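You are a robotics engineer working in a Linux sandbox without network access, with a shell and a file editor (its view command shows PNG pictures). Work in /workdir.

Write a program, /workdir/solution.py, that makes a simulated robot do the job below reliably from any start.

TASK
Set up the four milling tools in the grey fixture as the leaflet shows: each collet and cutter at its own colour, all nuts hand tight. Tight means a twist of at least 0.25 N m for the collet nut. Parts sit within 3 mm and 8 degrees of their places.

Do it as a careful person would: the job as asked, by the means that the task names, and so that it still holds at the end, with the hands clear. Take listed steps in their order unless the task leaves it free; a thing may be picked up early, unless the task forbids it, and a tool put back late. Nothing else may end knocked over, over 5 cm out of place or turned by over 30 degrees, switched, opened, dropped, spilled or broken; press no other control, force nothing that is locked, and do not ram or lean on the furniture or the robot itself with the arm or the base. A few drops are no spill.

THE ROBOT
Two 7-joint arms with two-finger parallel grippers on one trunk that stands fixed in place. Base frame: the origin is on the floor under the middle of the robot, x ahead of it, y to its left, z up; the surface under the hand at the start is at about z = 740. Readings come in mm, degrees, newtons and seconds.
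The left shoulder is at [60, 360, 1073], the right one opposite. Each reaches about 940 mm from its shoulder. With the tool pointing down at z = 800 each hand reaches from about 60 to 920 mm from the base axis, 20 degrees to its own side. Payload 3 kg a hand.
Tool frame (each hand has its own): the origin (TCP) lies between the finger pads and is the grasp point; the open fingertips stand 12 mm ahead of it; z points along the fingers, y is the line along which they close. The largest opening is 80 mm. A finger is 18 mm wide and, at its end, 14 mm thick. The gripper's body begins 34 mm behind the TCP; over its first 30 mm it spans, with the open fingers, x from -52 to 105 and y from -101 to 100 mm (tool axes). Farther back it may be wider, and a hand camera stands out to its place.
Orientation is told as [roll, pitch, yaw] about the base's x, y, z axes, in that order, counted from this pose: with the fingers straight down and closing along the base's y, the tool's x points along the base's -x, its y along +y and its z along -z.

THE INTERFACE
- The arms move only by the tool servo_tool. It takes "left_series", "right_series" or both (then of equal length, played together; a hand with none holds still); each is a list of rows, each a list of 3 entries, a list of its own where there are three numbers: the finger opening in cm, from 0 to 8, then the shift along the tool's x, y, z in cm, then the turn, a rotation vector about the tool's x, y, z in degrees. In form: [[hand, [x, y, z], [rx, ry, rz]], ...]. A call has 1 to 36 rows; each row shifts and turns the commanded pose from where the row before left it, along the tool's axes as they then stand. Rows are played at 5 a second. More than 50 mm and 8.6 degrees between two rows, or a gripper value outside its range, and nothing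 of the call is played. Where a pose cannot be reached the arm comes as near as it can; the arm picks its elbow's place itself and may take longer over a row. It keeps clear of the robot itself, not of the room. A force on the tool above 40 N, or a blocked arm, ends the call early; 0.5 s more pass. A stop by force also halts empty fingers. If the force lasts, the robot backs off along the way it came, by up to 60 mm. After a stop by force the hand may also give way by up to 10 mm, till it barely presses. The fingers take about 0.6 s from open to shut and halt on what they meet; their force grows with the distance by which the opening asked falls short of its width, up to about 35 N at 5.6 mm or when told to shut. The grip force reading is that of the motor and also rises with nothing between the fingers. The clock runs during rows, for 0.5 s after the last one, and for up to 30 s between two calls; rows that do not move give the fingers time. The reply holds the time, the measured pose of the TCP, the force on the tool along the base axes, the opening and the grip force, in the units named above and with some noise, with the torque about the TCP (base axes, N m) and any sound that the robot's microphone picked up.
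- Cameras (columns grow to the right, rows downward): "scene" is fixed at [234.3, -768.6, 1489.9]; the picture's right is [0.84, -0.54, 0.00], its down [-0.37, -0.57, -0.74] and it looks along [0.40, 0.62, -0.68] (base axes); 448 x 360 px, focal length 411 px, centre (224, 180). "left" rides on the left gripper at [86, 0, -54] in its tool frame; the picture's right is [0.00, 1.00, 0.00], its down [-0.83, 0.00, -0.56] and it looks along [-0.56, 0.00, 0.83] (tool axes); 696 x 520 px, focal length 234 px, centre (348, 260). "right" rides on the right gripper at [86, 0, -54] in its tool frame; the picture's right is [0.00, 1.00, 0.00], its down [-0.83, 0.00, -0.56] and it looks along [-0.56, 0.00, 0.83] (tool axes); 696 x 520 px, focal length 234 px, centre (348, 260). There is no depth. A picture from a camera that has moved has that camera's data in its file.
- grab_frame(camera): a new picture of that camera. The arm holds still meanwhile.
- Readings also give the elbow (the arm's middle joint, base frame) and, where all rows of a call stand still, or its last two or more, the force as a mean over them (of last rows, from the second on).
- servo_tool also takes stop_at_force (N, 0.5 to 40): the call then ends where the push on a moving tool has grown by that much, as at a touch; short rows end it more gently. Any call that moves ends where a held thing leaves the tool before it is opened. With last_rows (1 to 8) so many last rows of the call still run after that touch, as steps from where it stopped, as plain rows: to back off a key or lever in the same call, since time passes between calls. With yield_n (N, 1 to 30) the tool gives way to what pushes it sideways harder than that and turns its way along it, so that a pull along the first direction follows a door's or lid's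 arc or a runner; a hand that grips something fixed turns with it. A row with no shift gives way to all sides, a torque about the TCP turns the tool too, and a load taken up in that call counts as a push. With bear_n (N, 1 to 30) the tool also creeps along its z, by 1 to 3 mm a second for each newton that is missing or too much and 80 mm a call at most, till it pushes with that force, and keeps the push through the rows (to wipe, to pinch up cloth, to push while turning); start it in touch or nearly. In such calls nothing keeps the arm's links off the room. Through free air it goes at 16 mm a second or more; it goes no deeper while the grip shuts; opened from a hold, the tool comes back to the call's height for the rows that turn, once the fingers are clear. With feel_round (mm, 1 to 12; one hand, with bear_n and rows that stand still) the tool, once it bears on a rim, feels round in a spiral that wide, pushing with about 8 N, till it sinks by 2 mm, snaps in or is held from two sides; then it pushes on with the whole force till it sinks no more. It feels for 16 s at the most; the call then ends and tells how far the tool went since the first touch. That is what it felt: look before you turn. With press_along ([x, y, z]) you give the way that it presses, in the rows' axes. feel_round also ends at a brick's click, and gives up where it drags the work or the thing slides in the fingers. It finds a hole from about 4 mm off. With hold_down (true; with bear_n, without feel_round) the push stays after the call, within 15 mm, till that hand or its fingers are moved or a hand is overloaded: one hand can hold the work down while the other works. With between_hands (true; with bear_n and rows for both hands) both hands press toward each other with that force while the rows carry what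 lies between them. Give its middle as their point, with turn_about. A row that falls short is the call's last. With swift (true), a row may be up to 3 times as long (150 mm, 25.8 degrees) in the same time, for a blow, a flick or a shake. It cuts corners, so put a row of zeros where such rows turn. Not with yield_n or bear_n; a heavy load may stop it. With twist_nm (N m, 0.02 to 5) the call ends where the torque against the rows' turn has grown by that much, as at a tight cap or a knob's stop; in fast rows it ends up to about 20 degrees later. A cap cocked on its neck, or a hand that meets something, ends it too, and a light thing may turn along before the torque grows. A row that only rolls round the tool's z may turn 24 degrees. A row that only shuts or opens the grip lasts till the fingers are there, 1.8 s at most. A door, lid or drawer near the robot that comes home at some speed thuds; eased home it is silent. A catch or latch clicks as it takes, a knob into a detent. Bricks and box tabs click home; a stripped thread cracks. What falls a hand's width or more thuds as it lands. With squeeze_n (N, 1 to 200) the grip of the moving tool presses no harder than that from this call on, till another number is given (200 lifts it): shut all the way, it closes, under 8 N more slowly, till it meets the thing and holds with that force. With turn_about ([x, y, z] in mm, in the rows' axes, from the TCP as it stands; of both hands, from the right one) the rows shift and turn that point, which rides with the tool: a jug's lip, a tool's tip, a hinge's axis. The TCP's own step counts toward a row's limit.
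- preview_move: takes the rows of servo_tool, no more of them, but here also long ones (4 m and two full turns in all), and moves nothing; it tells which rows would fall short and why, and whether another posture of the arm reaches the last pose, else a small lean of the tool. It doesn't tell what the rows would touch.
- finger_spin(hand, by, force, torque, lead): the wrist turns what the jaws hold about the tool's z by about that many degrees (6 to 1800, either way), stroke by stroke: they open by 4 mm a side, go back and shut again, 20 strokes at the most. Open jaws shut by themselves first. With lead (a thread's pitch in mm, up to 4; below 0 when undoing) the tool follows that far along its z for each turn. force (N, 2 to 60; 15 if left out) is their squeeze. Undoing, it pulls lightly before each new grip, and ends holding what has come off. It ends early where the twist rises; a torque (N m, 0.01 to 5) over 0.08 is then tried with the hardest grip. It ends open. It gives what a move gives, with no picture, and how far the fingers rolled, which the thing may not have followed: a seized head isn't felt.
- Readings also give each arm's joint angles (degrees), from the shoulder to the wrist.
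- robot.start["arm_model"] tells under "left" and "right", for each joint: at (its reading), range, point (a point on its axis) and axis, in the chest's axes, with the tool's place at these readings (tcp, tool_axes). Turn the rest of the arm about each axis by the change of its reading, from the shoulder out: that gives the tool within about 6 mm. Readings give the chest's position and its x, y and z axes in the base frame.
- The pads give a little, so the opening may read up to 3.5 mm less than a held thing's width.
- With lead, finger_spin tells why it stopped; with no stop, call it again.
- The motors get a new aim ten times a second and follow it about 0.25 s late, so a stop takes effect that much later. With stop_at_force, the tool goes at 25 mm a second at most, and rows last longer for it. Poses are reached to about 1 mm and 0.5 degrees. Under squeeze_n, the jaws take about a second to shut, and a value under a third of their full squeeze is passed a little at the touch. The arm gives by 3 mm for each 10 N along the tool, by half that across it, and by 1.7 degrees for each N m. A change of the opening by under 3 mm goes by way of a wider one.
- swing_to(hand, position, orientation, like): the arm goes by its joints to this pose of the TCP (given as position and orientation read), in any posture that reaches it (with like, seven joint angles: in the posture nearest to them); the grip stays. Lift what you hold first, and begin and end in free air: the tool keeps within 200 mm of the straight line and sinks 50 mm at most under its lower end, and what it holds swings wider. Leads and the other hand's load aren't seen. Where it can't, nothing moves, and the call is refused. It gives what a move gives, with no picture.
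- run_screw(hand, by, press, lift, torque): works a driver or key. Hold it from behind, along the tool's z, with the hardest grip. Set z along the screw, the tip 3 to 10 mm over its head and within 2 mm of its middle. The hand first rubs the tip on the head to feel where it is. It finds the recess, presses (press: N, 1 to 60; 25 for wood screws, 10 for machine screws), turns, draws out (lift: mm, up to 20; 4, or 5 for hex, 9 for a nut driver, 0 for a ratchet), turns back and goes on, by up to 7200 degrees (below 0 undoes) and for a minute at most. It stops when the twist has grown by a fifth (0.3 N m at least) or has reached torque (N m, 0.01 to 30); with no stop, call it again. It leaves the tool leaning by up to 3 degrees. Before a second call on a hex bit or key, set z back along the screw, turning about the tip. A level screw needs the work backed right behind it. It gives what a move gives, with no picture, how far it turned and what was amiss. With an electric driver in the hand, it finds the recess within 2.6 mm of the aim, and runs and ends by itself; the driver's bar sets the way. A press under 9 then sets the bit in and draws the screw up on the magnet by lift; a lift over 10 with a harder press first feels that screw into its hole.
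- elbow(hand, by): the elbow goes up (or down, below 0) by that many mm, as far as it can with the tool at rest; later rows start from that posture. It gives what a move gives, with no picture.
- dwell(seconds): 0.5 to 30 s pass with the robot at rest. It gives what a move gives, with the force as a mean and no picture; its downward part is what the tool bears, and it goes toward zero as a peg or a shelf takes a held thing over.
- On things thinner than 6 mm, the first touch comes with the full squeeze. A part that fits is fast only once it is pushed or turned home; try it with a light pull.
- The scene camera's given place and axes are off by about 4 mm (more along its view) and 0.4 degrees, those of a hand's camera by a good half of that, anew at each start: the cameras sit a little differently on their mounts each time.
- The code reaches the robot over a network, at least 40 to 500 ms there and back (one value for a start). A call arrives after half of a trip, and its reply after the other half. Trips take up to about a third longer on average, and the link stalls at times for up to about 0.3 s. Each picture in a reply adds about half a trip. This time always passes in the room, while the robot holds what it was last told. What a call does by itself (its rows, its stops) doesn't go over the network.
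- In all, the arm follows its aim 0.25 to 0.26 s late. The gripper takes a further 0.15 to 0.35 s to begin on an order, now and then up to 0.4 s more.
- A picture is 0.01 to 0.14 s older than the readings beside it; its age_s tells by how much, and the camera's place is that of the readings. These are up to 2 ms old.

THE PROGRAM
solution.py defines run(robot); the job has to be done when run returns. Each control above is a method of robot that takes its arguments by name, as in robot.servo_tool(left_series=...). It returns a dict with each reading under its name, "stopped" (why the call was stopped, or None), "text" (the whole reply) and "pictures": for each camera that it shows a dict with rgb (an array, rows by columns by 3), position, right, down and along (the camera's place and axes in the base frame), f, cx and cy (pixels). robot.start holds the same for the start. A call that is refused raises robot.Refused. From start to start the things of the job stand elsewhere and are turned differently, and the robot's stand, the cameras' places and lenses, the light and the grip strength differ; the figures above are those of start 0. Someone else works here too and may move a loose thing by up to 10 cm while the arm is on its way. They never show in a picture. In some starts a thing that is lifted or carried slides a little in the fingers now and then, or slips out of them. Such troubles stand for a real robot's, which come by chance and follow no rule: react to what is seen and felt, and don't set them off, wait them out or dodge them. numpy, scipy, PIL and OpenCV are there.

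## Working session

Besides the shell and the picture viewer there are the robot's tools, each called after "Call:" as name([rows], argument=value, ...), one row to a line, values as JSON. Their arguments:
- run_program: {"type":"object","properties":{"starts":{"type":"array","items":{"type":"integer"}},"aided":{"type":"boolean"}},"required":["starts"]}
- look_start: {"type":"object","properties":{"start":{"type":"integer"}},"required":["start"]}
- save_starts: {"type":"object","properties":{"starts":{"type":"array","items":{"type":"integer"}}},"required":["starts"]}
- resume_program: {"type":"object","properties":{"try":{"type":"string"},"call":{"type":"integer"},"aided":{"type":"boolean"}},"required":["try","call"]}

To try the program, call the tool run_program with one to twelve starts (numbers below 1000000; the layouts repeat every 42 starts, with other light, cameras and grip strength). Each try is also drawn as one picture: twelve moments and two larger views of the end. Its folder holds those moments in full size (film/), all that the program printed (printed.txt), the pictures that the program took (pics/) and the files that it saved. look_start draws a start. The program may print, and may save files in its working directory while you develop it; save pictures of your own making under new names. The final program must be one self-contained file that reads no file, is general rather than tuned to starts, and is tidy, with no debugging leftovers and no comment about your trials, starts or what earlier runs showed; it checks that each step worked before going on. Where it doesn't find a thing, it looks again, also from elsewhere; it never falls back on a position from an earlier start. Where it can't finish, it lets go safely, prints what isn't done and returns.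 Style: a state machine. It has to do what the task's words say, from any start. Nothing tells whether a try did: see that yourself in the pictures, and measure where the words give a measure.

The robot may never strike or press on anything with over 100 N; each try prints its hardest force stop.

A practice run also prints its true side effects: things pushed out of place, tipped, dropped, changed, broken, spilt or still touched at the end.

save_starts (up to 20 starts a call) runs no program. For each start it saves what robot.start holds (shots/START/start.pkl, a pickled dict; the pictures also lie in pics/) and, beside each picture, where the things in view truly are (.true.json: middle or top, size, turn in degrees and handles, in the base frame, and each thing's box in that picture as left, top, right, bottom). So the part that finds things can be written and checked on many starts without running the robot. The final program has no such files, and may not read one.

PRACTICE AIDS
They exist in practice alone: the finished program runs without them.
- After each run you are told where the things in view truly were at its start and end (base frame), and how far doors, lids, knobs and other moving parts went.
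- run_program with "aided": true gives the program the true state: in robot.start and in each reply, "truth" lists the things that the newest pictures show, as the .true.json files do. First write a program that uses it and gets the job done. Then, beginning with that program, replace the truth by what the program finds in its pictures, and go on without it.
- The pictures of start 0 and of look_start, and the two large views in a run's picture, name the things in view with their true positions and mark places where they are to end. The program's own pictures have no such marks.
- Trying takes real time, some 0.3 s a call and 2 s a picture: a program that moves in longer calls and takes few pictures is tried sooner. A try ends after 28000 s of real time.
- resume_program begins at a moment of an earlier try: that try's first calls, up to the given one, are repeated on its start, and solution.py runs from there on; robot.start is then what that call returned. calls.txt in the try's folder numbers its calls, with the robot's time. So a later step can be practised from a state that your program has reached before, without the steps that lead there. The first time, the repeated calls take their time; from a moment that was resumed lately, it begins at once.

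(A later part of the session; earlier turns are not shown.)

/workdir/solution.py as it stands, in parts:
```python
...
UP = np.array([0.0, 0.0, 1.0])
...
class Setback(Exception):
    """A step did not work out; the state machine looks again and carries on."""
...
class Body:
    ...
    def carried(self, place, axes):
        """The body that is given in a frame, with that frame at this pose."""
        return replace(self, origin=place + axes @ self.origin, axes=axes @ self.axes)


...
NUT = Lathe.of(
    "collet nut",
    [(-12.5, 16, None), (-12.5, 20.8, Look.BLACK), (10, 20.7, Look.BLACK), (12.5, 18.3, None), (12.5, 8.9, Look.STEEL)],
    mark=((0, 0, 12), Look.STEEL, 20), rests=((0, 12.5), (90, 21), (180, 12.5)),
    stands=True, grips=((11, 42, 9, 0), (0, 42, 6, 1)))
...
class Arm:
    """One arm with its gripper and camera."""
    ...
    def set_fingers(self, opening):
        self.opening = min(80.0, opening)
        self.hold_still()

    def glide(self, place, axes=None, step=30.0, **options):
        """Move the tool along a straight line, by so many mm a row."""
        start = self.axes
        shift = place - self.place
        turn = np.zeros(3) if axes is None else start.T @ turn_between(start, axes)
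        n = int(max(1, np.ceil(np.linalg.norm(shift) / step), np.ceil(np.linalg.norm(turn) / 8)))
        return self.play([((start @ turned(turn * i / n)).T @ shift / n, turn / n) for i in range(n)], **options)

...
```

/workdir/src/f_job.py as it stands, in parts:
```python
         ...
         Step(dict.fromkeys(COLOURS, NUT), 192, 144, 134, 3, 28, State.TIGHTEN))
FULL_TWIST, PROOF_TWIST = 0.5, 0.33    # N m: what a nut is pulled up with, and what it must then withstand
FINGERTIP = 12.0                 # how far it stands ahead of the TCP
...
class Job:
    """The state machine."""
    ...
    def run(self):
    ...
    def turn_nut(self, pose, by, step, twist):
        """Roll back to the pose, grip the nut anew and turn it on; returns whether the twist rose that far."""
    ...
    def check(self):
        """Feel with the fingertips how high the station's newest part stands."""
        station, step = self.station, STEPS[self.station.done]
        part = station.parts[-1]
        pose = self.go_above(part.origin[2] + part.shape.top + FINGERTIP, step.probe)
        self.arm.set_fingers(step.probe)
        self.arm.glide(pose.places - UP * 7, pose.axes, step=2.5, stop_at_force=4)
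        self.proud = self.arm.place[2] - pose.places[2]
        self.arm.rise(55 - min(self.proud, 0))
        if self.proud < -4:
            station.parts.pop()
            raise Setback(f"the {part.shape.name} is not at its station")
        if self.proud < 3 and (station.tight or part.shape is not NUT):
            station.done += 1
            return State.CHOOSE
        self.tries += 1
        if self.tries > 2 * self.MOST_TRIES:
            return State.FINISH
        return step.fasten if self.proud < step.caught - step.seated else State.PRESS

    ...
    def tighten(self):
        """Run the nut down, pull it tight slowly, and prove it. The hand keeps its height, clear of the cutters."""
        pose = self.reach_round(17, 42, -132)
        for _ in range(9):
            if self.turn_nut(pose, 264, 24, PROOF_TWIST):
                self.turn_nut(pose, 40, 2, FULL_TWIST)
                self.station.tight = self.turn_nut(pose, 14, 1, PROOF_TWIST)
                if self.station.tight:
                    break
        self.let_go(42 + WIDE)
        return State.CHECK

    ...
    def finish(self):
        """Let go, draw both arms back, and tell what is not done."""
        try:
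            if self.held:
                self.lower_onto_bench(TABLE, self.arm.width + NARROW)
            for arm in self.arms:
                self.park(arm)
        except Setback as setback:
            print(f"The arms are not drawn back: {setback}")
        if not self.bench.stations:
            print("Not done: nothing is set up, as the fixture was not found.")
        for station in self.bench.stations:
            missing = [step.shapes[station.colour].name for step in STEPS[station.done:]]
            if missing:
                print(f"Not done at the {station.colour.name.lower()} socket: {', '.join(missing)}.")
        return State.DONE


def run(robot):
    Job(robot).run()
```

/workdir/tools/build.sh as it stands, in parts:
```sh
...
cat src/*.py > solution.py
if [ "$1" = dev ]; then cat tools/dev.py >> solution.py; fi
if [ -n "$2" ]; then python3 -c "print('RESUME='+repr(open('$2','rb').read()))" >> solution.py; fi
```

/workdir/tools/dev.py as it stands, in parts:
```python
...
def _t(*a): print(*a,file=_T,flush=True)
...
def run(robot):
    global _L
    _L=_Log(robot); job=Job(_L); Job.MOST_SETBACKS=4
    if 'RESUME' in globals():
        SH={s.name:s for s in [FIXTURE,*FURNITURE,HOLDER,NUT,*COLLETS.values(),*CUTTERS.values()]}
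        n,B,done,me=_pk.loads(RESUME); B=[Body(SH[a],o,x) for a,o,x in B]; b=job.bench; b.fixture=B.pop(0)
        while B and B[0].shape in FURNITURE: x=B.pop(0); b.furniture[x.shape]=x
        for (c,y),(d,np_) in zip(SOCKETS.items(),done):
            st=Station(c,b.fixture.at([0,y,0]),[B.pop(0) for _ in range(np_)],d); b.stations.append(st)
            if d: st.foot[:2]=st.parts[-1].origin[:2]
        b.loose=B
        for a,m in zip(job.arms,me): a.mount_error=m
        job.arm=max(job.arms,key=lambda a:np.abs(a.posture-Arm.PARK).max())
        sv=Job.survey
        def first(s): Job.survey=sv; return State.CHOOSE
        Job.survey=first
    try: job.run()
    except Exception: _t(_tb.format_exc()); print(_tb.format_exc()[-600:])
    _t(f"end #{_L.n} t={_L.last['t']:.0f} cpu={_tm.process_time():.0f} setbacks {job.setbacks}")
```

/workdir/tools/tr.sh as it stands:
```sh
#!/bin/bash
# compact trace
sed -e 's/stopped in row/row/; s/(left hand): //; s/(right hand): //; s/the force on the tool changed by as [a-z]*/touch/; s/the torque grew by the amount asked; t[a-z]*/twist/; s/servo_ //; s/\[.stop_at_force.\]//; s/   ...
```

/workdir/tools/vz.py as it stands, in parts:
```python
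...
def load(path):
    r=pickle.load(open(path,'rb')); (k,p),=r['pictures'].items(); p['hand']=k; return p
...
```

Call:
resume_program(try="017_start15", call=693, aided=true)

```text
start 15: the program ran to its end; ended at 1489 s after 90 calls; force stops 0; side effects: tool nut1 is still touched; picture: runs/020_start15/film.png
truly, at the start (base frame, mm): tool holder middle [473.0, 58.0, 763.0], turned 161.0 degrees; red collet middle [697.0, -100.0, 757.0], turned -52.0 degrees; ball nose cutter middle [640.0, -383.0, 779.0], turned -171.0 degrees; tool holder middle [831.0, 177.0, 763.0], turned 88.0 degrees; yellow collet middle [482.0, -132.0, 757.0], turned -13.0 degrees; taper cutter middle [759.0, -364.0, 781.0], turned -171.0 degrees; tool holder middle [821.0, 315.0, 763.0], turned 55.0 degrees; green collet middle [790.0, -288.0, 757.0], turned -61.0 degrees; end cutter middle [581.0, -392.0, 781.0], turned -171.0 degrees; tool holder middle [551.0, 169.0, 763.0], turned 134.0 degrees; blue collet middle [667.0, -268.0, 751.0], turned 59.0 degrees; roughing cutter middle [699.0, -373.0, 780.0], turned -171.0 degrees; collet nut middle [743.0, 33.0, 752.0], turned -94.0 degrees; collet nut middle [750.0, -46.0, 752.0], turned -90.0 degrees; collet nut middle [825.0, -37.0, 752.0], turned 49.0 degrees; collet nut middle [831.0, -119.0, 752.0], turned -88.0 degrees
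truly, at the end (base frame, mm): tool holder middle [630.0, -155.0, 814.0], turned 88.0 degrees; ball nose cutter middle [630.0, 115.0, 789.0], turned -117.0 degrees; tool holder middle [483.0, -34.0, 765.0], turned 126.0 degrees; yellow collet middle [630.0, 25.0, 786.0], turned 21.0 degrees; taper cutter middle [871.0, -471.0, 746.0], turned -94.0 degrees; tool holder middle [468.0, 40.0, 761.0], turned 164.0 degrees; green collet middle [630.0, -65.0, 786.0], turned -37.0 degrees; end cutter middle [630.0, -65.0, 790.0], turned -110.0 degrees; tool holder middle [449.0, -3.0, 762.0], turned 106.0 degrees; blue collet middle [380.0, -29.0, 751.0], turned -124.0 degrees; roughing cutter middle [720.0, -349.0, 767.0], turned 146.0 degrees; collet nut middle [743.0, 33.0, 752.0], turned -94.0 degrees; collet nut middle [630.0, -154.0, 874.0], turned -81.0 degrees; collet nut middle [825.0, -37.0, 752.0], turned 49.0 degrees; collet nut middle [831.0, -119.0, 752.0], turned -88.0 degrees; collet block middle [665.0, -348.0, 750.0], turned -81.0 degrees
[41.0, 89.0]
90 24 0.3 open [41.0, 89.0] back [41.0, 89.0] grip [41.0, 89.0] NO  turned 90.3 -0.04 [-49.0, 88.0]
10 2 0.1 open [-49.0, 88.0] back [-49.0, 88.0] grip [-49.0, 88.0] stop row 6 ( turned 8.3 -0.05 [-57.0, 88.0]
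40 2 0.15 open [-57.0, 88.0] back [-57.0, 88.0] grip [-57.0, 89.0] stop row 5 ( turned 5.9 -0.01 [-61.0, 88.0]
30 1 0.2 open [-61.0, 88.0] back [-61.0, 88.0] grip [-61.0, 88.0] stop row 12  turned 9.4 0.04 [-65.0, 88.0]
30 1 0.25 open [-65.0, 88.0] back [-65.0, 88.0] grip [-65.0, 88.0] stop row 16  turned 13.4 0.07 [-68.0, 88.0]
30 1 0.28 open [-68.0, 88.0] back [-68.0, 88.0] grip [-68.0, 88.0] stop row 20  turned 17.0 -0.04 [-72.0, 88.0]
30 1 0.28 open [-72.0, 88.0] back [-72.0, 88.0] grip [-72.0, 88.0] stop row 21  turned 18.2 0.04 [-73.0, 88.0]
30 1 0.31 open [-73.0, 88.0] back [-73.0, 88.0] grip [-73.0, 88.0] stop row 31  turned 27.5 0.04 [-81.0, 88.0]
40 2 0.5 open [-81.0, 88.0] back [-81.0, 88.0] grip [-81.0, 88.0] NO  turned 39.9 0.23 [-81.0, 88.0]
14 1 0.28 open [-81.0, 88.0] back [-81.0, 88.0] grip [-81.0, 88.0] stop row 3 ( turned 0.4 -0.01 [-81.0, 88.0]
```

```bash
cd /workdir; cat > tools/calls.py <<'E'
import sys,pickle,numpy as np
f=open(sys.argv[1]+'/log.pkl','rb'); R=[tuple(map(int,a.split('-'))) for a in sys.argv[2:]]; n=-1
while True:
    try: name,k,r=pickle.load(f)
    except EOFError: break
    if 'refused' in r: continue
    n+=1
    if any(a<=n<=b for a,b in R) and name!='grab_frame':
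        h=k.get('hand') or ('left' if 'left_series' in k else 'right')
        rows=k.get(h+'_series',[[0]])
        print(n,r['t'],name[:5],h[0],len(rows),'open',round(rows[-1][0]*10,1),(r['stopped'] or '')[:45],r[h+'_position'],r[h+'_orientation'],'F',r[h+'_contact_force'],'g',r[h+'_grasp_force'],'w',r[h+'_gripper_width'],r.get('sound',''))
E
python3 tools/calls.py runs/017_start15 106-115 490-495 602-606 1085-1090; tools/tr.sh runs/017_start12 | grep -e pick -e SETB -e survey -e found -e feel -e press -e put_d | cut -c1-120
```

```text
106 221.3 servo l 2 open 48.0  [842.7, 349.3, 809.5] [0.1, -0.3, -124.9] F [0.0, 0.5, 1.0] g 0.0 w 47.9 
107 222.4 servo l 1 open 48.0  [843.1, 350.3, 807.7] [-0.1, -0.3, -124.6] F [0.4, 1.0, -0.9] g 0.1 w 47.9 
108 225.6 servo l 12 open 48.0  [844.8, 350.4, 763.6] [-0.1, -0.3, -124.6] F [-0.2, -1.3, 0.4] g 0.0 w 47.9 
109 227.5 servo l 1 open 0.0  [844.8, 350.9, 763.3] [-0.1, -0.3, -124.5] F [0.4, -0.5, 1.2] g 19.5 w 31.3 
110 229.2 servo l 5 open 0.0  [844.0, 350.5, 832.4] [-0.1, -0.3, -124.5] F [-0.8, 0.3, -5.1] g 18.5 w 31.2 
111 230.6 servo l 2 open 0.0  [843.0, 351.1, 877.8] [-0.1, -0.3, -124.5] F [-0.1, -0.6, -5.0] g 18.5 w 30.3 
112 233.3 swing l 1 open 0  [683.6, 110.9, 889.0] [-0.4, 0.1, -73.3] F [-0.5, -0.4, -4.7] g 17.5 w 30.3 
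113 236.0 swing l 1 open 0  [420.2, 34.3, 878.0] [0.1, 0.1, -20.2] F [0.5, -0.7, -4.9] g 17.7 w 30.3 
114 238.4 servo l 4 open 0.0 stopped in row 4 (left hand): the held thing  [419.8, 34.7, 803.7] [0.0, -0.5, -19.9] F [-0.3, 0.2, -0.2] g 14.2 w 0.0 
115 239.7 servo l 1 open 16.0  [419.8, 34.7, 803.8] [0.0, -0.5, -19.9] F [0.2, -0.4, 0.7] g 0.1 w 16.0 
490 984.5 servo r 2 open 31.6  [698.4, -371.9, 847.3] [0.3, 0.0, 50.3] F [0.2, 1.2, -0.1] g 0.1 w 31.3 
491 985.5 servo r 1 open 31.6  [700.8, -372.1, 845.0] [-0.2, -0.1, 49.7] F [-0.2, -0.1, 0.2] g 0.0 w 31.3 
492 988.7 servo r 12 open 31.6  [701.6, -372.5, 801.0] [-0.2, -0.1, 50.2] F [-0.5, 0.2, -0.3] g 0.1 w 31.3 
493 990.0 servo r 1 open 0.0  [701.5, -372.4, 800.9] [-0.2, -0.1, 50.2] F [-1.1, 0.5, -0.6] g 20.1 w 15.1 
494 991.8 servo r 5 open 0.0  [700.7, -372.9, 870.2] [-0.2, -0.1, 50.2] F [0.0, -0.2, 0.1] g 14.7 w 0.0 
495 993.2 servo r 1 open 16.0  [700.8, -372.7, 870.1] [-0.2, -0.1, 50.2] F [-0.7, 1.0, -0.1] g 0.1 w 16.0 
602 1193.0 servo r 2 open 31.6  [700.7, -372.0, 847.8] [0.1, 0.0, -40.3] F [0.6, -0.2, 0.9] g 0.1 w 32.2 
603 1193.9 servo r 1 open 31.6  [701.1, -372.2, 844.8] [0.0, 0.0, -39.8] F [-0.1, 0.0, -0.4] g 0.1 w 32.2 
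604 1196.9 servo r 11 open 31.6  [700.1, -372.1, 800.6] [0.0, 0.0, -40.4] F [0.1, 0.3, -0.2] g 0.0 w 32.2 
605 1198.3 servo r 1 open 0.0  [700.1, -372.1, 800.7] [0.0, 0.0, -40.3] F [0.7, -0.8, -0.1] g 20.2 w 15.0 
606 1200.0 servo r 5 open 0.0  [701.2, -372.3, 870.6] [0.0, 0.0, -40.3] F [0.5, -0.1, -0.5] g 20.0 w 15.0 
1085 2283.3 servo r 1 open 58.0  [823.8, -36.8, 833.4] [0.0, -9.9, 30.4] F [0.0, 0.9, -0.3] g 0.0 w 58.3 
1086 2284.5 servo r 2 open 58.0  [825.6, -35.3, 808.7] [-0.1, -10.0, 29.9] F [0.0, -0.1, 0.2] g 0.0 w 58.3 
1087 2288.4 servo r 12 open 58.0  [827.3, -37.9, 763.2] [-0.1, -10.3, 30.0] F [0.5, 0.7, 0.0] g 0.1 w 58.3 
1088 2290.5 servo r 1 open 0.0  [827.5, -38.1, 763.6] [-0.1, -10.3, 30.0] F [0.1, -1.2, -0.7] g 20.2 w 40.9 
1089 2292.3 servo r 5 open 0.0  [828.6, -36.6, 833.0] [0.0, -10.1, 29.9] F [1.4, 0.0, -1.0] g 12.7 w 0.0 
1090 2293.5 servo r 1 open 16.0  [828.7, -36.5, 833.2] [0.0, -10.2, 29.9] F [-0.6, -0.3, 0.2] g 0.0 w 16.1 
#0 t=0 survey
 found 3 16 least 0.56 [array([-0.2, 3.2, -0.3, 0.2, -0.1, 0. ]), array([ 0.1, -0.2, 5.7, 0.2, -0.2, -0.1])]
#54 t=77 pick holder [698.7 319. 804.1] left cost 2.5 w32 lean 10 RED
#88 t=186 pick holder [427.5 189.9 763.1] right cost 6.9 w49 lean 30 BLUE
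#130 t=285 pick holder [827.9 244.4 762.6] left cost 5.4 w16 lean 0 aside
#141 t=306 put_down
#158 t=333 pick holder [461.4 19.8 762.7] left cost 3.5 w32 lean 41 YELLOW
#199 t=436 pick holder [585.9 150.2 763.2] left cost 6.6 w16 lean 9 aside
#208 t=451 put_down
#224 t=475 pick holder [461.3 20.9 764. ] right cost 4.2 w32 lean 40 GREEN
#264 t=566 pick green collet [ 734.7 -255.6 757. ] right cost 0.6 w24 lean 0 GREEN
#284 t=607 pick red collet [ 670.1 -399.9 762.9] right cost 1.3 w24 lean 10 RED
#304 t=649 pick blue collet [ 555.3 -237.5 757. ] right cost 1.7 w24 lean 10 BLUE
#327 t=690 pick yellow collet [ 604.9 -272.8 757. ] right cost 2.7 w24 lean 20 YELLOW
 SETBACK the yellow collet is no longer where it was
#333 t=700 survey
 found 3 9 least 0.62 [array([-0.2, 3.2, -0.3, 0.2, -0.1, 0. ]), array([ 0.1, -0.2, 5.7, 0.2, -0.2, -0.1])]
#384 t=773 pick yellow collet [ 533.4 -283.7 757. ] left cost 0.8 w24 lean 10 YELLOW
#408 t=832 pick yellow cutter [ 746.5 -435.8 780.8] right cost 1.5 w14 lean 0 YELLOW
#430 t=877 pick blue cutter [ 690.2 -456.4 781. ] right cost 0.5 w15.6 lean 0 BLUE
#454 t=922 pick green cutter [ 577.5 -497.7 780.9] right cost 0.5 w11.4 lean 0 GREEN
#475 t=962 pick red cutter [ 633.5 -476.8 780.9] right cost 0.5 w12 lean 0 RED
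#498 t=1005 pick nut [ 768.5 -110. 752.4] right cost 1.9 w42 lean 10 BLUE
#557 t=1142 pick nut [ 759.6 -194.5 752.5] right cost 2.1 w42 lean 20 GREEN
#616 t=1274 pick nut [792.2 48.6 752.5] left cost 2.4 w42 lean 10 RED
#681 t=1423 pick nut [751.9 -28.8 752.3] right cost 3.6 w42 lean 20 YELLOW
```

```bash
cd /workdir; cat src/a_base.py src/e_plan.py
```

```text
"""Sets up four milling tools in the fixture: holders, collets, cutters, then nuts.

Lengths are in mm and angles in degrees, in the robot's base frame unless said otherwise.
"""
from collections import Counter
from dataclasses import dataclass, field, replace
from enum import Enum, IntEnum, auto
from functools import cache
from itertools import product

import cv2
import numpy as np
from scipy import ndimage
from scipy.spatial.transform import Rotation

# ---------------------------------------------------------------- geometry

TABLE = 740.0
UP = np.array([0.0, 0.0, 1.0])
FINGERS_DOWN = np.diag([-1.0, 1.0, -1.0])


class Setback(Exception):
    """A step did not work out; the state machine looks again and carries on."""


def unit(v):
    v = np.asarray(v, float)
    return v / np.maximum(np.linalg.norm(v, axis=-1, keepdims=True), 1e-9)


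def turned(vector):
    """The rotation matrix of a rotation vector."""
    return Rotation.from_rotvec(vector, degrees=True).as_matrix()


def turn_between(a, b):
    """The rotation vector that leads from axes a to axes b."""
    return Rotation.from_matrix(b @ np.swapaxes(a, -1, -2)).as_rotvec(degrees=True)


def angle_between(a, b):
    return np.degrees(np.arccos(np.clip(np.sum(a * b, axis=-1), -1, 1)))


def heading(yaw, rise=0.0):
    yaw, rise = np.radians(yaw), np.radians(rise)
    return np.array([np.cos(yaw) * np.cos(rise), np.sin(yaw) * np.cos(rise), np.sin(rise)])


def axes_along(axis):
    """Axes whose z is the given direction."""
    x = unit(np.cross([0, 1, 0] if abs(axis[2]) > 0.7 else UP, axis))
    return np.stack([x, np.cross(axis, x), axis], axis=1)


def tool_axes(yaw, lean=0.0):
    """The tool pointing down, leant about its closing line (camera up above 0), then turned."""
    angles = np.stack(np.broadcast_arrays(yaw, lean), axis=-1)
    return Rotation.from_euler("ZY", angles, degrees=True).as_matrix() @ FINGERS_DOWN


def circle(count):
    """Level directions, evenly spread."""
    angles = np.linspace(0, 2 * np.pi, count, endpoint=False)
    return np.column_stack([np.cos(angles), np.sin(angles), np.zeros(count)])


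def grid(*ranges):
    """All combinations of the given values, one a row."""
    return np.stack(np.meshgrid(*ranges, indexing="ij"), axis=-1).reshape(-1, len(ranges)).astype(float)


# ---------------------------------------------------------------- planning

HOVER = 70.0
NARROW, WIDE = 7.0, 16.0        # how much wider than a part the fingers open
CAMERA = np.array([86.0, 0.0, -54.0])
FOREARM = np.array([[0, 0], [0, 70], [80, 60], [160, 50], [220, 0], [300, 0]])   # from the wrist: up it, and aside
YAWS = np.arange(0, 360, 10)


@dataclass
class Poses:
    """Poses of the tool to choose from, each with the width of what it grips, its kind of hold and its cost."""
    places: np.ndarray
    axes: np.ndarray
    widths: np.ndarray
    holds: np.ndarray
    costs: np.ndarray
    openings: np.ndarray = None
    postures: np.ndarray = None

    def __len__(self):
        return len(self.costs)

    def __getitem__(self, which):
        return Poses(*(None if column is None else column[which] for column in vars(self).values()))

    def charged(self, costs):
        """The poses that are still possible with these costs added, the cheapest first."""
        costs = self.costs + costs
        return replace(self, costs=costs)[np.argsort(costs)[:np.isfinite(costs).sum()]]

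    def under(self, budget):
        return self[self.costs < budget]

    def from_above(self, most_lean):
        """The poses with the fingers pointing down enough, and closing level enough."""
        lean, askew = angle_between(self.axes[:, :, 2], -UP), np.abs(angle_between(self.axes[:, :, 1], UP) - 90)
        costs = (lean / 45) ** 2 + (np.maximum(lean - 58, 0) / 4) ** 2 + (askew / 15) ** 2
        return self.charged(np.where((lean < most_lean) & (askew < 41), costs, np.inf))

    def carry(self, points):
        return self.places[:, None] + points @ np.swapaxes(self.axes, 1, 2)

    @property
    def least(self):
        return self.costs.min(initial=np.inf)


def crowding(gap, need, easy):
    """The cost of a gap: endless under what is needed, and fading as it widens."""
    return np.where(gap < need, np.inf, 5 * np.exp((need - np.maximum(gap, need)) / easy))


def swept_gap(solids, points, cap):
    """For each set of points, the least gap to the solids on the way straight up."""
    gap = np.full(len(points), float(cap))
    for rise in (0, 12, 30, 55):
        free = gap > 0
        gap[free] = np.minimum(gap[free], distance(solids, points[free] + UP * rise, cap).min(axis=1))
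    return gap


def arm_gap(linkage, postures, solids):
    """The least gap round the wrist and the forearm, taken as a cluster of balls."""
    _, axes, joints, lines = linkage.forward(postures)
    up_the_arm = lines[:, 4] * np.sign(np.sum(lines[:, 4] * (joints[:, 3] - joints[:, 5]), axis=1, keepdims=True))
    forearm = joints[:, 5:6] + FOREARM @ np.stack([up_the_arm, lines[:, 5]], axis=1)
    balls = np.concatenate([forearm, joints[:, 6:] - [[80], [125]] * axes[:, None, :, 2]], axis=1)
    return np.minimum(distance(solids, balls, 110), balls[..., 2] - TABLE).min(axis=1) - 56


def with_room(poses, solids):
    """The poses at which the hand has room, each with the opening that suits it."""
    low = poses.carry(fingers(poses.widths + WIDE))[..., 2].min(axis=1) - TABLE
    poses = poses.charged(crowding(low, 0.8, 1))
    narrow, wide = (crowding(swept_gap(solids, poses.carry(fingers(poses.widths + slack)), 12), 1.5, 2.5)
                    for slack in (NARROW, WIDE))
    poses.openings = poses.widths + np.where(narrow + 0.6 < wide, NARROW, WIDE)
    poses = poses.charged(np.minimum(narrow + 0.6, wide))
    hand = poses.carry(HAND)
    return poses.charged(crowding(np.minimum(swept_gap(solids, hand, 30), hand[..., 2].min(axis=1) - TABLE), 4, 6))


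def in_reach(arm, poses, solids):
    """The poses that the arm reaches, also from above, each with its posture."""
    linkage = arm.linkage
    poses = poses.charged(np.where(np.linalg.norm(poses.places - linkage.points[0], axis=1) < 990, 0, np.inf))
    if not len(poses):
        return poses
    poses.postures, reached = linkage.postures(poses.places, poses.axes)
    reached &= linkage.solve(poses.places + UP * HOVER, poses.axes, poses.postures, 8)[1]
    costs = linkage.strain(poses.postures) + crowding(arm_gap(linkage, poses.postures, solids), 8, 10)
    return poses.charged(np.where(reached, costs, np.inf))


@cache
def holds_of(shape):
    """The ways to hold a part, as poses in its own frame; dearer where the camera sees a long part end on."""
    holds = []
    for (height, width, least, cost), slant, back in product(shape.grips, range(-150, 151, 10), (0, 4, 8, 11)):
        axes = tool_axes(0, slant)
        tcp = UP * height - unit(axes[:, 2] * [1, 1, 0]) * back
        bite = 12 * abs(axes[0, 2]) + 9 * abs(axes[2, 2]) - back
        pads = distance(shape.solids, tcp + fingers(width) @ axes.T, 5)
        hand = distance(shape.solids, tcp + HAND @ axes.T, 10)
        if pads.min() > -1.2 and hand.min() > 5 and (back == 0 or (abs(slant) > 25 and bite > least)):
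            end_on = (unit(axes @ CAMERA)[2] ** 2 * (height - shape.foot) / 100) ** 2
            holds.append((tcp, axes, width, len(holds), cost + back / 4 + 3 * end_on))
    for (height, width, radius), roll in product(shape.pinches, (-90, 90)):
        axes = tool_axes(0, 90) @ turned(UP * roll)
        holds.append((UP * height - axes[:, 2] * radius, axes, width, len(holds), 4.0))
    return Poses(*map(np.array, zip(*holds)))


def picks_of(part, solids):
    """The poses at which there is room to take a part, dearer where it is hidden from the camera above."""
    holds = holds_of(part.shape)
    poses = holds[np.tile(holds.holds, len(YAWS))]
    spins = (axes_along(part.axis) @ turned(np.outer(YAWS, UP))).repeat(len(holds), axis=0)
    poses.places, poses.axes = part.origin + np.einsum("nij,nj->ni", spins, poses.places), spins @ poses.axes
    poses = with_room(poses.from_above(61), solids)
    poses = poses.charged(np.where(swept_gap(part.solids, poses.carry(fingers(poses.openings)), 3) > 1, 0, np.inf))
    eyes = poses.carry(CAMERA[None]) + UP * HOVER
    marks = part.at(np.outer([part.shape.foot / 2, part.shape.top], UP))
    sight = np.linspace(marks + 0 * eyes, eyes, 16, axis=2)[:, :, 2:]
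    return poses.charged(2.0 * (distance(solids, sight, 5).min(axis=2) < 0).mean(axis=1))


def tilting(axis, tilt):
    """The least turn that brings an axis to this angle from the vertical."""
    return turned(unit(np.cross(UP, axis) + [1e-9, 0, 0]) * (tilt - angle_between(axis, UP)))


def drops_of(arm, held, width, target, solids, budget=np.inf):
    """The poses at which the arm can bring a held part (given in the tool's frame) to a target."""
    axes = turned(np.outer(YAWS, UP)) @ tilting(FINGERS_DOWN @ held.axis, target.tilt) @ FINGERS_DOWN
    zeros, pointing_away = np.zeros(len(YAWS)), (axes @ held.axis)[:, 0] + np.sin(np.radians(target.tilt))
    poses = Poses(target.origin - axes @ held.origin, axes, width + zeros, zeros, target.cost + pointing_away)
    return in_reach(arm, with_room(poses.from_above(85).under(budget), solids).under(budget), solids)


def route(arm, goal, solids, load):
    """The postures that lead from above the tool to above the goal, as low as is clear for the hand and its load."""
    linkage = arm.linkage
    points = np.vstack([HAND, fingers(max(arm.width, arm.opening)), load])
    for middle in ([], [linkage.HOME]):
        ends = np.array([arm.posture, goal])
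        places, axes = linkage.forward(ends)[:2]
        for level in np.arange(places[:, 2].min(), 1200, 25):
            ends, reached = linkage.solve(np.maximum(places, [-np.inf, -np.inf, level]), axes, ends, 6)
            stops = [ends[0], *middle, ends[1]]
            way = np.vstack([np.linspace(a, b, int(np.abs(b - a).max() / 3) + 2) for a, b in zip(stops, stops[1:])])
            tcps, turns = linkage.forward(way)[:2]
            swept = tcps[:, None] + points @ np.swapaxes(turns, 1, 2)
            if (reached.all() and swept[..., 2].min() > TABLE + 90 and distance(solids, swept, 25).min() > 20
                    and arm_gap(linkage, way, solids).min() > 20):
                return stops
    raise Setback("there is no clear way for the arm")
```

```bash
cd /workdir; python3 - <<'E'
p='src/f_job.py'; s=open(p).read()
s=s.replace("FULL_TWIST, PROOF_TWIST = 0.5, 0.33    # N m: what a nut is pulled up with, and what it must then withstand",
"FULL_TWIST = 0.5                 # N m: what a nut is pulled up with, unless the fingers slip first\nPROOF_TWIST = 0.28               # N m: what it must then withstand without turning")
s=s.replace("""                self.turn_nut(pose, 40, 2, FULL_TWIST)
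                self.station.tight = self.turn_nut(pose, 14, 1, PROOF_TWIST)""","""                self.turn_nut(pose, 60, 2, FULL_TWIST)
                self.station.tight = self.turn_nut(pose, 9, 1, PROOF_TWIST)""")
s=s.replace("""        if self.proud < 3 and (station.tight or part.shape is not NUT):
""","""        slack = part.shape is NUT and not station.tight and self.tries < self.MOST_TRIES
        if self.proud < 2 and not slack:
""")
s=s.replace("""                print(f"Not done at the {station.colour.name.lower()} socket: {', '.join(missing)}.")
""","""                print(f"Not done at the {station.colour.name.lower()} socket: {', '.join(missing)}.")
            elif not station.tight:
                print(f"Not done at the {station.colour.name.lower()} socket: the nut did not prove tight.")
""")
open(p,'w').write(s)
p='tools/dev.py'; s=open(p).read()
s=s.replace("    try: job.run()\n","""    drops=list(globals().get('DROPS',[]))
    if drops:
        Job.MOST_SETBACKS=4+len(drops)
        call=Arm.call
        def call2(a,control,**k):
            r=call(a,control,**k)
            kind=job.held and job.held.shape.name.split()[-1]
            if control=='swing_to' and a is job.arm and kind in drops:
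                p=job.held.carried(a.place,a.axes).origin; f=job.bench.fixture.origin
                if abs(p[0]-f[0])>60 or abs(p[1]-f[1])>210:
                    drops.remove(kind); _t('   FORCED DROP',kind,p); a.set_fingers(a.width+30); a.set_fingers(0); raise Setback('forced drop')
            return r
        Arm.call=call2
        trav=Job.travel
        def trav2(s,arm,posture,place=None,axes=None):
            kind=s.held and s.held.shape.name.split()[-1]
            if kind in drops and arm is s.arm and s.station:
                p=s.held.carried(arm.place,arm.axes).origin; goal=s.station.foot
                d=(goal-p)*[1,1,0]; arm.glide(arm.place+UP*50); arm.glide(arm.place+d*0.45)
                drops.remove(kind); _t('   FORCED DROP',kind,s.held.carried(arm.place,arm.axes).origin); arm.set_fingers(arm.width+30); arm.set_fingers(0); raise Setback('forced drop')
            return trav(s,arm,posture,place,axes)
        Arm.call=call; Job.travel=trav2
    try: job.run()
""")
# keep only the travel variant
a=s.index("        call=Arm.call\n"); b=s.index("        trav=Job.travel\n")
s=s[:a]+s[b:]; s=s.replace("Arm.call=call; Job.travel=trav2","Job.travel=trav2")
open(p,'w').write(s)
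E
echo 'if [ -n "$DROPS" ]; then echo "DROPS=\"$DROPS\".split()" >> solution.py; fi' >> tools/build.sh; sed -i 's/solution.py; fiif/solution.py; fi\nif/' tools/build.sh; cat tools/build.sh; cat src/d_vision.py
```

```text
#!/bin/bash
# build.sh [dev [state.pkl]] : concatenates src/*.py into solution.py (with the logging shim if dev)
cd /workdir
cat src/*.py > solution.py
if [ "$1" = dev ]; then cat tools/dev.py >> solution.py; fi
if [ -n "$2" ]; then python3 -c "print('RESUME='+repr(open('$2','rb').read()))" >> solution.py; fi
if [ -n "$DROPS" ]; then echo "DROPS=\"$DROPS\".split()" >> solution.py; fi
# ---------------------------------------------------------------- pictures

BENCH_TINT = np.array([-0.21, -0.13])
THERE, LIKELY, SURE = 0.3, 0.47, 0.6

# Log red/green and log blue/green against the bench's, and how far off they may be.
TINTS = {Look.RED: (1.0, 0.05, 0.45), Look.YELLOW: (0.43, -0.95, 0.42), Look.GREEN: (-0.45, -0.35, 0.33),
         Look.BLUE: (0.0, 0.6, 0.28), Look.GOLD: (0.54, -0.95, 0.45), Look.WOOD: (0.42, -0.28, 0.19),
         Look.PAPER: (0.25, 0.07, 0.1), Look.BENCH: (0.0, 0.0, 0.09), Look.STEEL: (0.2, 0.1, 0.13),
         Look.BLACK: (0.12, 0.1, 0.25), Look.GREY: (0.2, 0.14, 0.2)}
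# Log brightness against the bench's at which a look fades out, and at which it is full.
SHADES = {Look.PAPER: (0.0, 0.3), Look.BENCH: (-1.3, -0.8), Look.STEEL: (-1.0, -0.4), Look.BLACK: (-0.1, -0.9),
          Look.GREY: (-1.4, -0.6)}


def looks_of(rgb):
    """How much each pixel has of each look, from 0 to 255."""
    light = np.log(cv2.GaussianBlur(rgb, (0, 0), 0.6) + 4)
    tint, shade = light[..., ::2] - light[..., 1:2], light.mean(axis=2)
    bench, level = BENCH_TINT, np.median(shade)
    for width in (0.11, 0.08, 0.06):
        alike = np.linalg.norm(tint[::4, ::4] - bench, axis=2) < width
        if alike.sum() > 200:
            bench, level = np.median(tint[::4, ::4][alike], axis=0), np.median(shade[::4, ::4][alike])
    red, blue, shade = tint[..., 0] - float(bench[0]), tint[..., 1] - float(bench[1]), shade - float(level)
    looks = np.full((*shade.shape, len(Look)), 255, np.uint8)
    for look, (r, b, width) in TINTS.items():
        match = 255 / (1 + (((red - r) ** 2 + (blue - b) ** 2) / width ** 2) ** 3)
        if look in SHADES:
            none, full = SHADES[look]
            match *= np.clip((shade - none) / (full - none), 0, 1)
        looks[..., look] = match
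    looks[..., Look.NOT_WOOD] = 255 - looks[..., Look.WOOD]
    return looks


class Shot:
    """A picture from a hand's camera."""

    GRIPPER_ROW = 446

    def __init__(self, arm, picture):
        self.arm, self.tool = arm, (arm.place, arm.axes)
        self.given_eye = np.array(picture["position"], float)
        self.given_axes = np.array([picture[name] for name in ("right", "down", "along")], float)
        self.focal, self.middle = float(picture["f"]), np.array([picture["cx"], picture["cy"]]) - 0.5
        rgb = picture["rgb"].astype(np.float32)
        self.tones, self.looks = np.sqrt(rgb * (120 / rgb.mean()) + 4) * 22, looks_of(rgb)
        self.fingers = [arm.place + half @ arm.axes.T
                        for piece in FINGER for half in np.split(fingers(arm.width, [piece]), 2)]
        self.cover, self.backdrop = np.zeros(rgb.shape[:2], np.float32), np.zeros(rgb.shape[:2], np.uint8)
        self.aim()
        self.hide_behind([])

    def aim(self):
        """Take in what is known of how the camera really sits on its mount."""
        self.eye = self.given_eye + self.arm.mount_error[:3] @ self.given_axes
        self.axes = turned(self.arm.mount_error[3:]).T @ self.given_axes

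    def project(self, points):
        seen = (points - self.eye) @ self.axes.T
        return self.middle + self.focal * seen[..., :2] / np.maximum(seen[..., 2:], 10), seen[..., 2]

    def hide_behind(self, solids):
        """Note for each pixel which known solid shows there, and the height under which it blocks the view."""
        pieces = []
        for solid in solids:
            rings = np.linspace(*solid.ends(), int(solid.half_length // 6) + 2)
            pieces += [(np.vstack(pair), solid.look) for pair in zip(rings, rings[1:])]
        self.cover[:], self.backdrop[:] = 0, Look.BENCH
        for corners, look in sorted(pieces, key=lambda piece: piece[0][:, 2].max()):
            pixels, depth = self.project(corners)
            if depth.max() > 10:
                hull = cv2.convexHull(np.round(pixels).astype(np.int32))
                cv2.fillConvexPoly(self.cover, hull, corners[:, 2].max())
                cv2.fillConvexPoly(self.backdrop, hull, int(look))
        for finger in self.fingers:
            hull = cv2.convexHull(np.round(self.project(finger)[0]).astype(np.int32))
            cv2.fillConvexPoly(self.cover, hull, np.inf)
            cv2.polylines(self.cover, [hull], True, np.inf, 9)
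        self.cover[self.GRIPPER_ROW:] = self.cover[:3] = self.cover[:, :3] = self.cover[:, -3:] = np.inf

    def locate(self, points):
        """The points' rows and columns, and which of them are in view."""
        pixels, depth = self.project(points)
        rows = np.clip(pixels[..., 1] + 0.5, 0, self.cover.shape[0] - 1).astype(int)
        columns = np.clip(pixels[..., 0] + 0.5, 0, self.cover.shape[1] - 1).astype(int)
        return rows, columns, (depth > 20) & (self.cover[rows, columns] < points[..., 2] + 1)

    def evidence(self, points, looks):
        """How much more the points show their looks than the backdrop's (0 to 1), and which are in view."""
        rows, columns, seen = self.locate(points)
        own = self.looks[rows, columns, looks] + 15.0
        return own / (own + self.looks[rows, columns, self.backdrop[rows, columns]] + 40.0), seen

    def compare(self, body, reach):
        """A body's edge points in view, how many pixels across the edge a shift of each makes, and
        the picture's slope across it, at half pixels to either side."""
        edges = body.shape.outline((self.eye - body.origin) @ body.axes)
        edges = edges[self.locate(body.at(edges[:, :3]))[2]]
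        if len(edges) < 8:
            return np.zeros((0, 3)), np.zeros((0, 3)), np.zeros((0, 4 * reach + 1))
        points = body.at(edges[:, :3])
        pixels, depth = self.project(points)
        along = unit(self.project(points + 0.1 * edges[:, 3:] @ body.axes.T)[0] - pixels)
        normals = along[:, ::-1] * [1, -1]
        outward = np.sum(normals * (pixels - self.middle), axis=1) / self.focal
        rates = np.column_stack([normals, -outward]) @ self.axes * (self.focal / depth)[:, None]
        spots = pixels[:, None] + np.arange(-reach - 0.5, reach + 0.6, 0.5)[:, None] * normals[:, None]
        tones = sum(cv2.remap(self.tones, (spots + aside * along[:, None]).astype(np.float32), None, cv2.INTER_CUBIC)
                    for aside in (-1, 0, 1)) / 3
        change = tones[:, 2:] - tones[:, :-2]
        return points, rates, np.linalg.norm(3 * change - 2 * change.mean(axis=2, keepdims=True), axis=2)


def nearest_edges(slopes):
    """For each run of slopes the way to its best edge, in pixels, and how clear that edge is."""
    before, here, after = slopes[:, :-2], slopes[:, 1:-1], slopes[:, 2:]
    steps = (np.arange(here.shape[1]) - here.shape[1] // 2) / 2
    peaks = np.where((here >= after) & (here > before), here, 0)
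    best = np.arange(len(slopes)), (np.sqrt(peaks) * np.exp(-0.5 * (steps / steps[-1]) ** 2)).argmax(axis=1)
    bend = np.minimum(before[best] - 2 * here[best] + after[best], -1e-3)
    between = np.clip((before[best] - after[best]) / bend / 4, -0.25, 0.25)
    return steps[best[1]] + between, np.clip((peaks[best] - 4) / 12, 0, 1)


def edge_table(body, shots, reach, arms=()):
    """For a body's edge points in all shots: how they move with its pose and the arms' mounts, and the slopes."""
    rows, slopes = [np.zeros((0, 6 + 6 * len(arms)))], [np.zeros((0, 4 * reach + 1))]
    for shot in shots:
        points, rates, slope = shot.compare(body, reach)
        pose = np.hstack([rates, np.radians(np.cross(points - body.origin, rates))])
        mount = -np.hstack([rates @ shot.axes.T, np.radians(np.cross(points - shot.eye, rates)) @ shot.axes.T])
        rows.append(np.hstack([pose] + [mount * (arm is shot.arm) for arm in arms]))
        slopes.append(slope)
    return np.vstack(rows), np.vstack(slopes)


def likeness(shape, origins, axes, shots):
    """For many poses of a shape, how well the pictures show its surfaces there, from 0 to 1."""
    points = origins[:, None] + shape.skin[:, :3] @ np.swapaxes(axes, 1, 2)
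    normals = shape.skin[:, 3:6] @ np.swapaxes(axes, 1, 2)
    looks = shape.skin[:, 6].astype(int)
    found, weight = np.zeros(points.shape[:2]), np.zeros(points.shape[:2])
    for shot in shots:
        evidence, seen = shot.evidence(points, looks)
        facing = np.maximum(np.sum(normals * unit(shot.eye - origins)[:, None], axis=2), 0) * seen
        found, weight = found + facing * evidence, weight + facing
    groups = looks[:, None] == np.unique(looks)
    return np.exp(np.log((found @ groups + 0.2) / (weight @ groups + 0.5)).mean(axis=1))


def shots_of(place, shots, most):
    """The nearest shots that have the place in their picture."""
    def shows(shot):
        pixel, depth = shot.project(place)
        return depth > 20 and -20 < pixel[0] < shot.cover.shape[1] + 20 and -20 < pixel[1] < shot.GRIPPER_ROW

    return sorted(filter(shows, shots), key=lambda shot: np.linalg.norm(shot.eye - place))[:most]


def doubt(shift, turn, axes=np.eye(3)):
    """How firmly a pose is believed, given the doubt along and about the axes."""
    frame = np.kron(np.eye(2), axes)
    return frame @ np.diag(np.r_[np.broadcast_to(shift, 3), np.broadcast_to(turn, 3)] ** -2.0) @ frame.T


def fit(body, shots, firmness, reaches=(4, 3, 2, 2), arms=()):
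    """The body moved so that its edges meet the pictures'; the arms' camera mounts are fitted with it."""
    start = body
    prior = np.kron(np.eye(1 + len(arms)), doubt(3.0, 0.4))
    prior[:6, :6] = firmness
    for reach in reaches:
        rows, slopes = edge_table(body, shots, reach, arms)
        gaps, clear = nearest_edges(slopes)
        gone = np.concatenate([body.origin - start.origin, turn_between(start.axes, body.axes)]
                              + [arm.mount_error for arm in arms])
        step = np.zeros(len(prior))
        for width in reach * np.array([0.5, 0.5, 0.25, 0.25, 0.25]):
            weighted = rows.T * (clear / (1 + ((gaps - rows @ step) / width) ** 2))
            step = np.linalg.solve(weighted @ rows + prior, weighted @ gaps - prior @ gone)
        body = replace(body, origin=body.origin + step[:3], axes=turned(step[3:6]) @ body.axes)
        for arm, change in zip(arms, step[6:].reshape(-1, 6)):
            arm.mount_error = arm.mount_error + change
        for shot in shots:
            shot.aim()
    gaps, clear = nearest_edges(edge_table(body, shots, 3)[1])
    met = np.sum(clear * np.exp(-gaps ** 2)) / (len(gaps) + 20)
    return replace(body, grade=float(met * likeness(body.shape, body.origin[None], body.axes[None], shots)[0]) ** 0.5)


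def grope(body, shots, shift, turn, axes=np.eye(3)):
    """The pose near the body's, by so much along and about the axes, that the pictures bear out best."""
    chance = np.random.default_rng(0)
    for scale, reach in ((1.0, 16), (0.7, 12), (0.45, 9), (0.3, 7)):
        rows, slopes = edge_table(body, shots, reach)
        edges = ndimage.gaussian_filter1d(np.minimum(slopes, 30), 4 * scale, axis=1)
        edges -= edges.mean(axis=1, keepdims=True)

        def edge_scores(steps):
            spots = np.clip(2 * (rows @ steps.T + reach) + 0.5, 0, 4 * reach).astype(int)
            return np.take_along_axis(edges, spots, axis=1).sum(axis=0) / (len(edges) + 20)

        steps = chance.normal(size=(400, 6)) * scale
        steps = np.hstack([steps[:, :3] * shift @ axes.T, steps[:, 3:] * turn @ axes.T])
        steps[0] = 0
        scores = edge_scores(steps)
        steps, scores = steps[np.argsort(-scores)[:60]], np.sort(scores)[:-61:-1]
        origins, turns = body.origin + steps[:, :3], turned(steps[:, 3:]) @ body.axes
        best = (np.log(likeness(body.shape, origins, turns, shots)) + scores / 20).argmax()
        body = replace(body, origin=origins[best], axes=turns[best])
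    return body


def spots(look, radius, places, shots, most):
    """Where on a sheet of places (4 mm apart) the pictures agree best on a blot of that look."""
    found, weight = np.zeros(places.shape[:2]), np.full(places.shape[:2], 0.5)
    for shot in shots:
        evidence, seen = shot.evidence(places, look)
        found, weight = found + seen * evidence, weight + seen
    blot = ndimage.gaussian_filter((found / weight) ** 4, radius / 8)
    result = []
    while len(result) < most and blot.max() > 0.01:
        result.append(places[np.unravel_index(blot.argmax(), blot.shape)])
        blot[np.linalg.norm(places - result[-1], axis=2) < 16 + radius / 2] = 0
    return result


def floor_under(places, furniture):
    """The height of what would bear a thing at these places."""
    floor = np.full(places.shape[:-1], TABLE)
    for body in furniture:
        slab = body.solids[0]
        if slab.axes[2, 2] > 0.99:
            over = (np.abs((places - slab.centre) @ slab.axes)[..., :2] < slab.size).all(axis=-1)
            floor[over] = slab.centre[2] + slab.half_length
    return floor


def guesses(shape, shots, furniture, area, most):
    """Resting poses at which the pictures may show the shape, the likeliest first."""
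    xs, ys = (np.arange(low, high, 4.0) for low, high in area)
    sheet = grid(xs, ys, [0]).reshape(len(xs), len(ys), 3)
    mark, look, radius = shape.mark
    floor = floor_under(sheet, furniture)
    holes = np.where(floor > TABLE + 15, TABLE + HOLE_FLOOR, floor)
    result = []
    for tilt, height in shape.rests:
        yaws = [0] if isinstance(shape, Lathe) and tilt in (0, 180) else np.arange(0, 360, 12)
        axes = turned(np.outer(yaws, UP)) @ turned([0, tilt, 0])
        steps = np.arange(-1, 2) * radius / 3 if len(yaws) > 1 else np.arange(-4, 5) * 3
        shifts = grid(steps, steps, [0])
        places = sheet + UP * ((floor if tilt else holes) + height + (axes[0] @ mark)[2])[..., None]
        for spot in spots(look, radius, places, shots, most):
            origins = ((spot - axes @ mark)[:, None] + shifts).reshape(-1, 3)
            turns = axes.repeat(len(shifts), axis=0)
            scores = likeness(shape, origins, turns, shots_of(spot, shots, 10))
            result.append(Body(shape, origins[scores.argmax()], turns[scores.argmax()], scores.max()))
    return sorted(result, key=lambda body: -body.grade)


FLAT = doubt((20, 20, 0.01), (0.01, 0.01, 10))


def find_furniture(shape, shots, area):
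    """The best match for a thing that stands flat on the bench, if there is a good one."""
    matches = [fit(grope(guess, shots, np.array([12, 12, 0]), 4 * UP), shots, FLAT, (8, 6, 4, 3, 2))
               for guess in guesses(shape, shots, [], area, 10 if shape is FIXTURE else 50)[:4]]
    return max((match for match in matches if match.grade > LIKELY), key=lambda match: match.grade, default=None)


def sharpen(body, shots):
    """A loose part's pose as exactly as the shots give it."""
    if abs(body.axis[2]) > 0.99:
        body = grope(body, shots, np.array([3, 3, 0]), 0)
        return fit(body, shots, doubt((10, 10, 0.1), 0.1))
    return fit(grope(body, shots, np.array([5, 5, 2]), 8), shots, doubt(5, 10))


def collides(body, others, leeway=0.0):
    """Whether the core of a part is where something else is, by more than so many mm."""
    core = np.array([solid.centre for solid in body.solids])
    radii = np.array([min(*solid.size, solid.half_length) / 2 for solid in body.solids])
    in_hole = body.axis[2] > 0.99
    solids = solids_of(other for other in others if not (in_hole and other.shape in (CARRIER, BLOCK)))
    return bool(np.any(np.minimum(distance(solids, core, 30), core[:, 2] - TABLE) < radii - leeway))


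def find_parts(wanted, shots, known, area, hints):
    """Parts of the wanted shapes (with how many of each) apart from the known bodies; hints are tried first."""
    furniture = [body for body in known if not isinstance(body.shape, Lathe)]
    for shot in shots:
        shot.hide_behind(solids_of(known))
    matches = []
    for shape, count in wanted.items():
        sure = []
        tries = [hint for hint in hints if hint.shape is shape]
        tries += [guess for guess in guesses(shape, shots, furniture, area, 4 + 4 * count)
                  if guess.grade > 0.4 and not collides(guess, known, 15)][:8 + 6 * count]
        for guess in tries:
            if len(sure) < count and not collides(guess, sure):
                match = sharpen(guess, shots_of(guess.origin, shots, 10))
                if match.grade > LIKELY and not collides(match, known):
                    matches.append(match)
                    if match.grade > SURE and not collides(match, sure):
                        sure.append(match)
    found = []
    for body in sorted(matches, key=lambda match: -match.grade):
        if sum(other.shape is body.shape for other in found) < wanted[body.shape] and not collides(body, found):
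            found.append(body)
    return found
```

```bash
cd /workdir; python3 - <<'E'
p='tools/dev.py'; s=open(p).read()
s=s.replace("kind=s.held and s.held.shape.name.split()[-1]\n","kind=s.held and next((d for d in drops if s.held.shape.name.replace(' ','_').endswith(d)),None)\n")
open(p,'w').write(s)
E
DROPS="collet red_cutter blue_cutter nut" tools/build.sh dev; tail -25 solution.py
```

```text
        for (c,y),(d,np_) in zip(SOCKETS.items(),done):
            st=Station(c,b.fixture.at([0,y,0]),[B.pop(0) for _ in range(np_)],d); b.stations.append(st)
            if d: st.foot[:2]=st.parts[-1].origin[:2]
        b.loose=B
        for a,m in zip(job.arms,me): a.mount_error=m
        job.arm=max(job.arms,key=lambda a:np.abs(a.posture-Arm.PARK).max())
        sv=Job.survey
        def first(s): Job.survey=sv; return State.CHOOSE
        Job.survey=first
    drops=list(globals().get('DROPS',[]))
    if drops:
        Job.MOST_SETBACKS=4+len(drops)
        trav=Job.travel
        def trav2(s,arm,posture,place=None,axes=None):
            kind=s.held and next((d for d in drops if s.held.shape.name.replace(' ','_').endswith(d)),None)
            if kind in drops and arm is s.arm and s.station:
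                p=s.held.carried(arm.place,arm.axes).origin; goal=s.station.foot
                d=(goal-p)*[1,1,0]; arm.glide(arm.place+UP*50); arm.glide(arm.place+d*0.45)
                drops.remove(kind); _t('   FORCED DROP',kind,s.held.carried(arm.place,arm.axes).origin); arm.set_fingers(arm.width+30); arm.set_fingers(0); raise Setback('forced drop')
            return trav(s,arm,posture,place,axes)
        Job.travel=trav2
    try: job.run()
    except Exception: _t(_tb.format_exc()); print(_tb.format_exc()[-600:])
    _t(f"end #{_L.n} t={_L.last['t']:.0f} cpu={_tm.process_time():.0f} setbacks {job.setbacks}")
DROPS="collet red_cutter blue_cutter nut".split()
```

Call:
run_program(starts=[24], aided=true)

```text
start 24: the program ran to its end; ended at 1132 s after 594 calls; force stops 0; side effects: none; picture: runs/021_start24/film.png
truly, at the start (base frame, mm): tool holder middle [408.0, 214.0, 763.0], turned 125.0 degrees; red collet middle [711.0, -464.0, 763.0], turned 161.0 degrees; ball nose cutter middle [635.0, -502.0, 779.0], turned 161.0 degrees; tool holder middle [833.0, 9.0, 761.0], turned 92.0 degrees; yellow collet middle [365.0, -279.0, 757.0], turned 28.0 degrees; taper cutter middle [749.0, -540.0, 781.0], turned 161.0 degrees; tool holder middle [738.0, -26.0, 762.0], turned -122.0 degrees; green collet middle [835.0, -309.0, 757.0], turned -178.0 degrees; end cutter middle [578.0, -482.0, 781.0], turned 161.0 degrees; tool holder middle [539.0, -13.0, 765.0], turned -38.0 degrees; blue collet middle [724.0, -356.0, 757.0], turned 98.0 degrees; roughing cutter middle [692.0, -521.0, 780.0], turned 161.0 degrees; collet nut middle [813.0, 131.0, 752.0], turned 155.0 degrees; collet nut middle [700.0, -209.0, 752.0], turned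 -55.0 degrees; collet nut middle [808.0, -178.0, 752.0], turned 106.0 degrees; collet nut middle [740.0, -280.0, 752.0], turned -82.0 degrees
truly, at the end (base frame, mm): tool holder middle [408.0, 214.0, 763.0], turned 125.0 degrees; red collet middle [711.0, -464.0, 763.0], turned 161.0 degrees; ball nose cutter middle [635.0, -502.0, 779.0], turned 161.0 degrees; tool holder middle [630.0, -76.0, 814.0], turned 90.0 degrees; yellow collet middle [365.0, -279.0, 757.0], turned 28.0 degrees; taper cutter middle [749.0, -540.0, 781.0], turned 161.0 degrees; tool holder middle [738.0, -26.0, 762.0], turned -122.0 degrees; green collet middle [835.0, -309.0, 757.0], turned -178.0 degrees; end cutter middle [578.0, -482.0, 781.0], turned 161.0 degrees; tool holder middle [630.0, 14.0, 814.0], turned -91.0 degrees; blue collet middle [724.0, -356.0, 757.0], turned 98.0 degrees; roughing cutter middle [692.0, -521.0, 780.0], turned 161.0 degrees; collet nut middle [813.0, 131.0, 752.0], turned 155.0 degrees; collet nut middle [700.0, -209.0, 752.0], turned -55.0 degrees; collet nut middle [808.0, -178.0, 752.0], turned 106.0 degrees; collet nut middle [740.0, -280.0, 752.0], turned -82.0 degrees
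Setback in pick: swing_to was refused: it found no way there; nothing moved
Setback in pick: swing_to was refused: it found no way there; nothing moved
Setback in pick: swing_to was refused: it found no way there; nothing moved
Setback in pick: swing_to was refused: it found no way there; nothing moved
Setback in pick: swing_to was refused: it found no way there; nothing moved
Setback in pick: swing_to was refused: it found no way there; nothing moved
Setback in pick: swing_to was refused: it found no way there; nothing moved
Setback in pick: swing_to was refused: it found no way there; nothing moved
Setback in pick: swing_to was refused: it found no way there; nothing moved
Not done at the red socket: red collet, red cutter, collet nut.
Not done at the yellow socket: yellow collet, yellow cutter, collet nut.
Not done at the green socket: tool holder, green collet, green cutter, collet nut.
Not done at the blue socket: tool holder, blue collet, blue cutter, collet nut.
```

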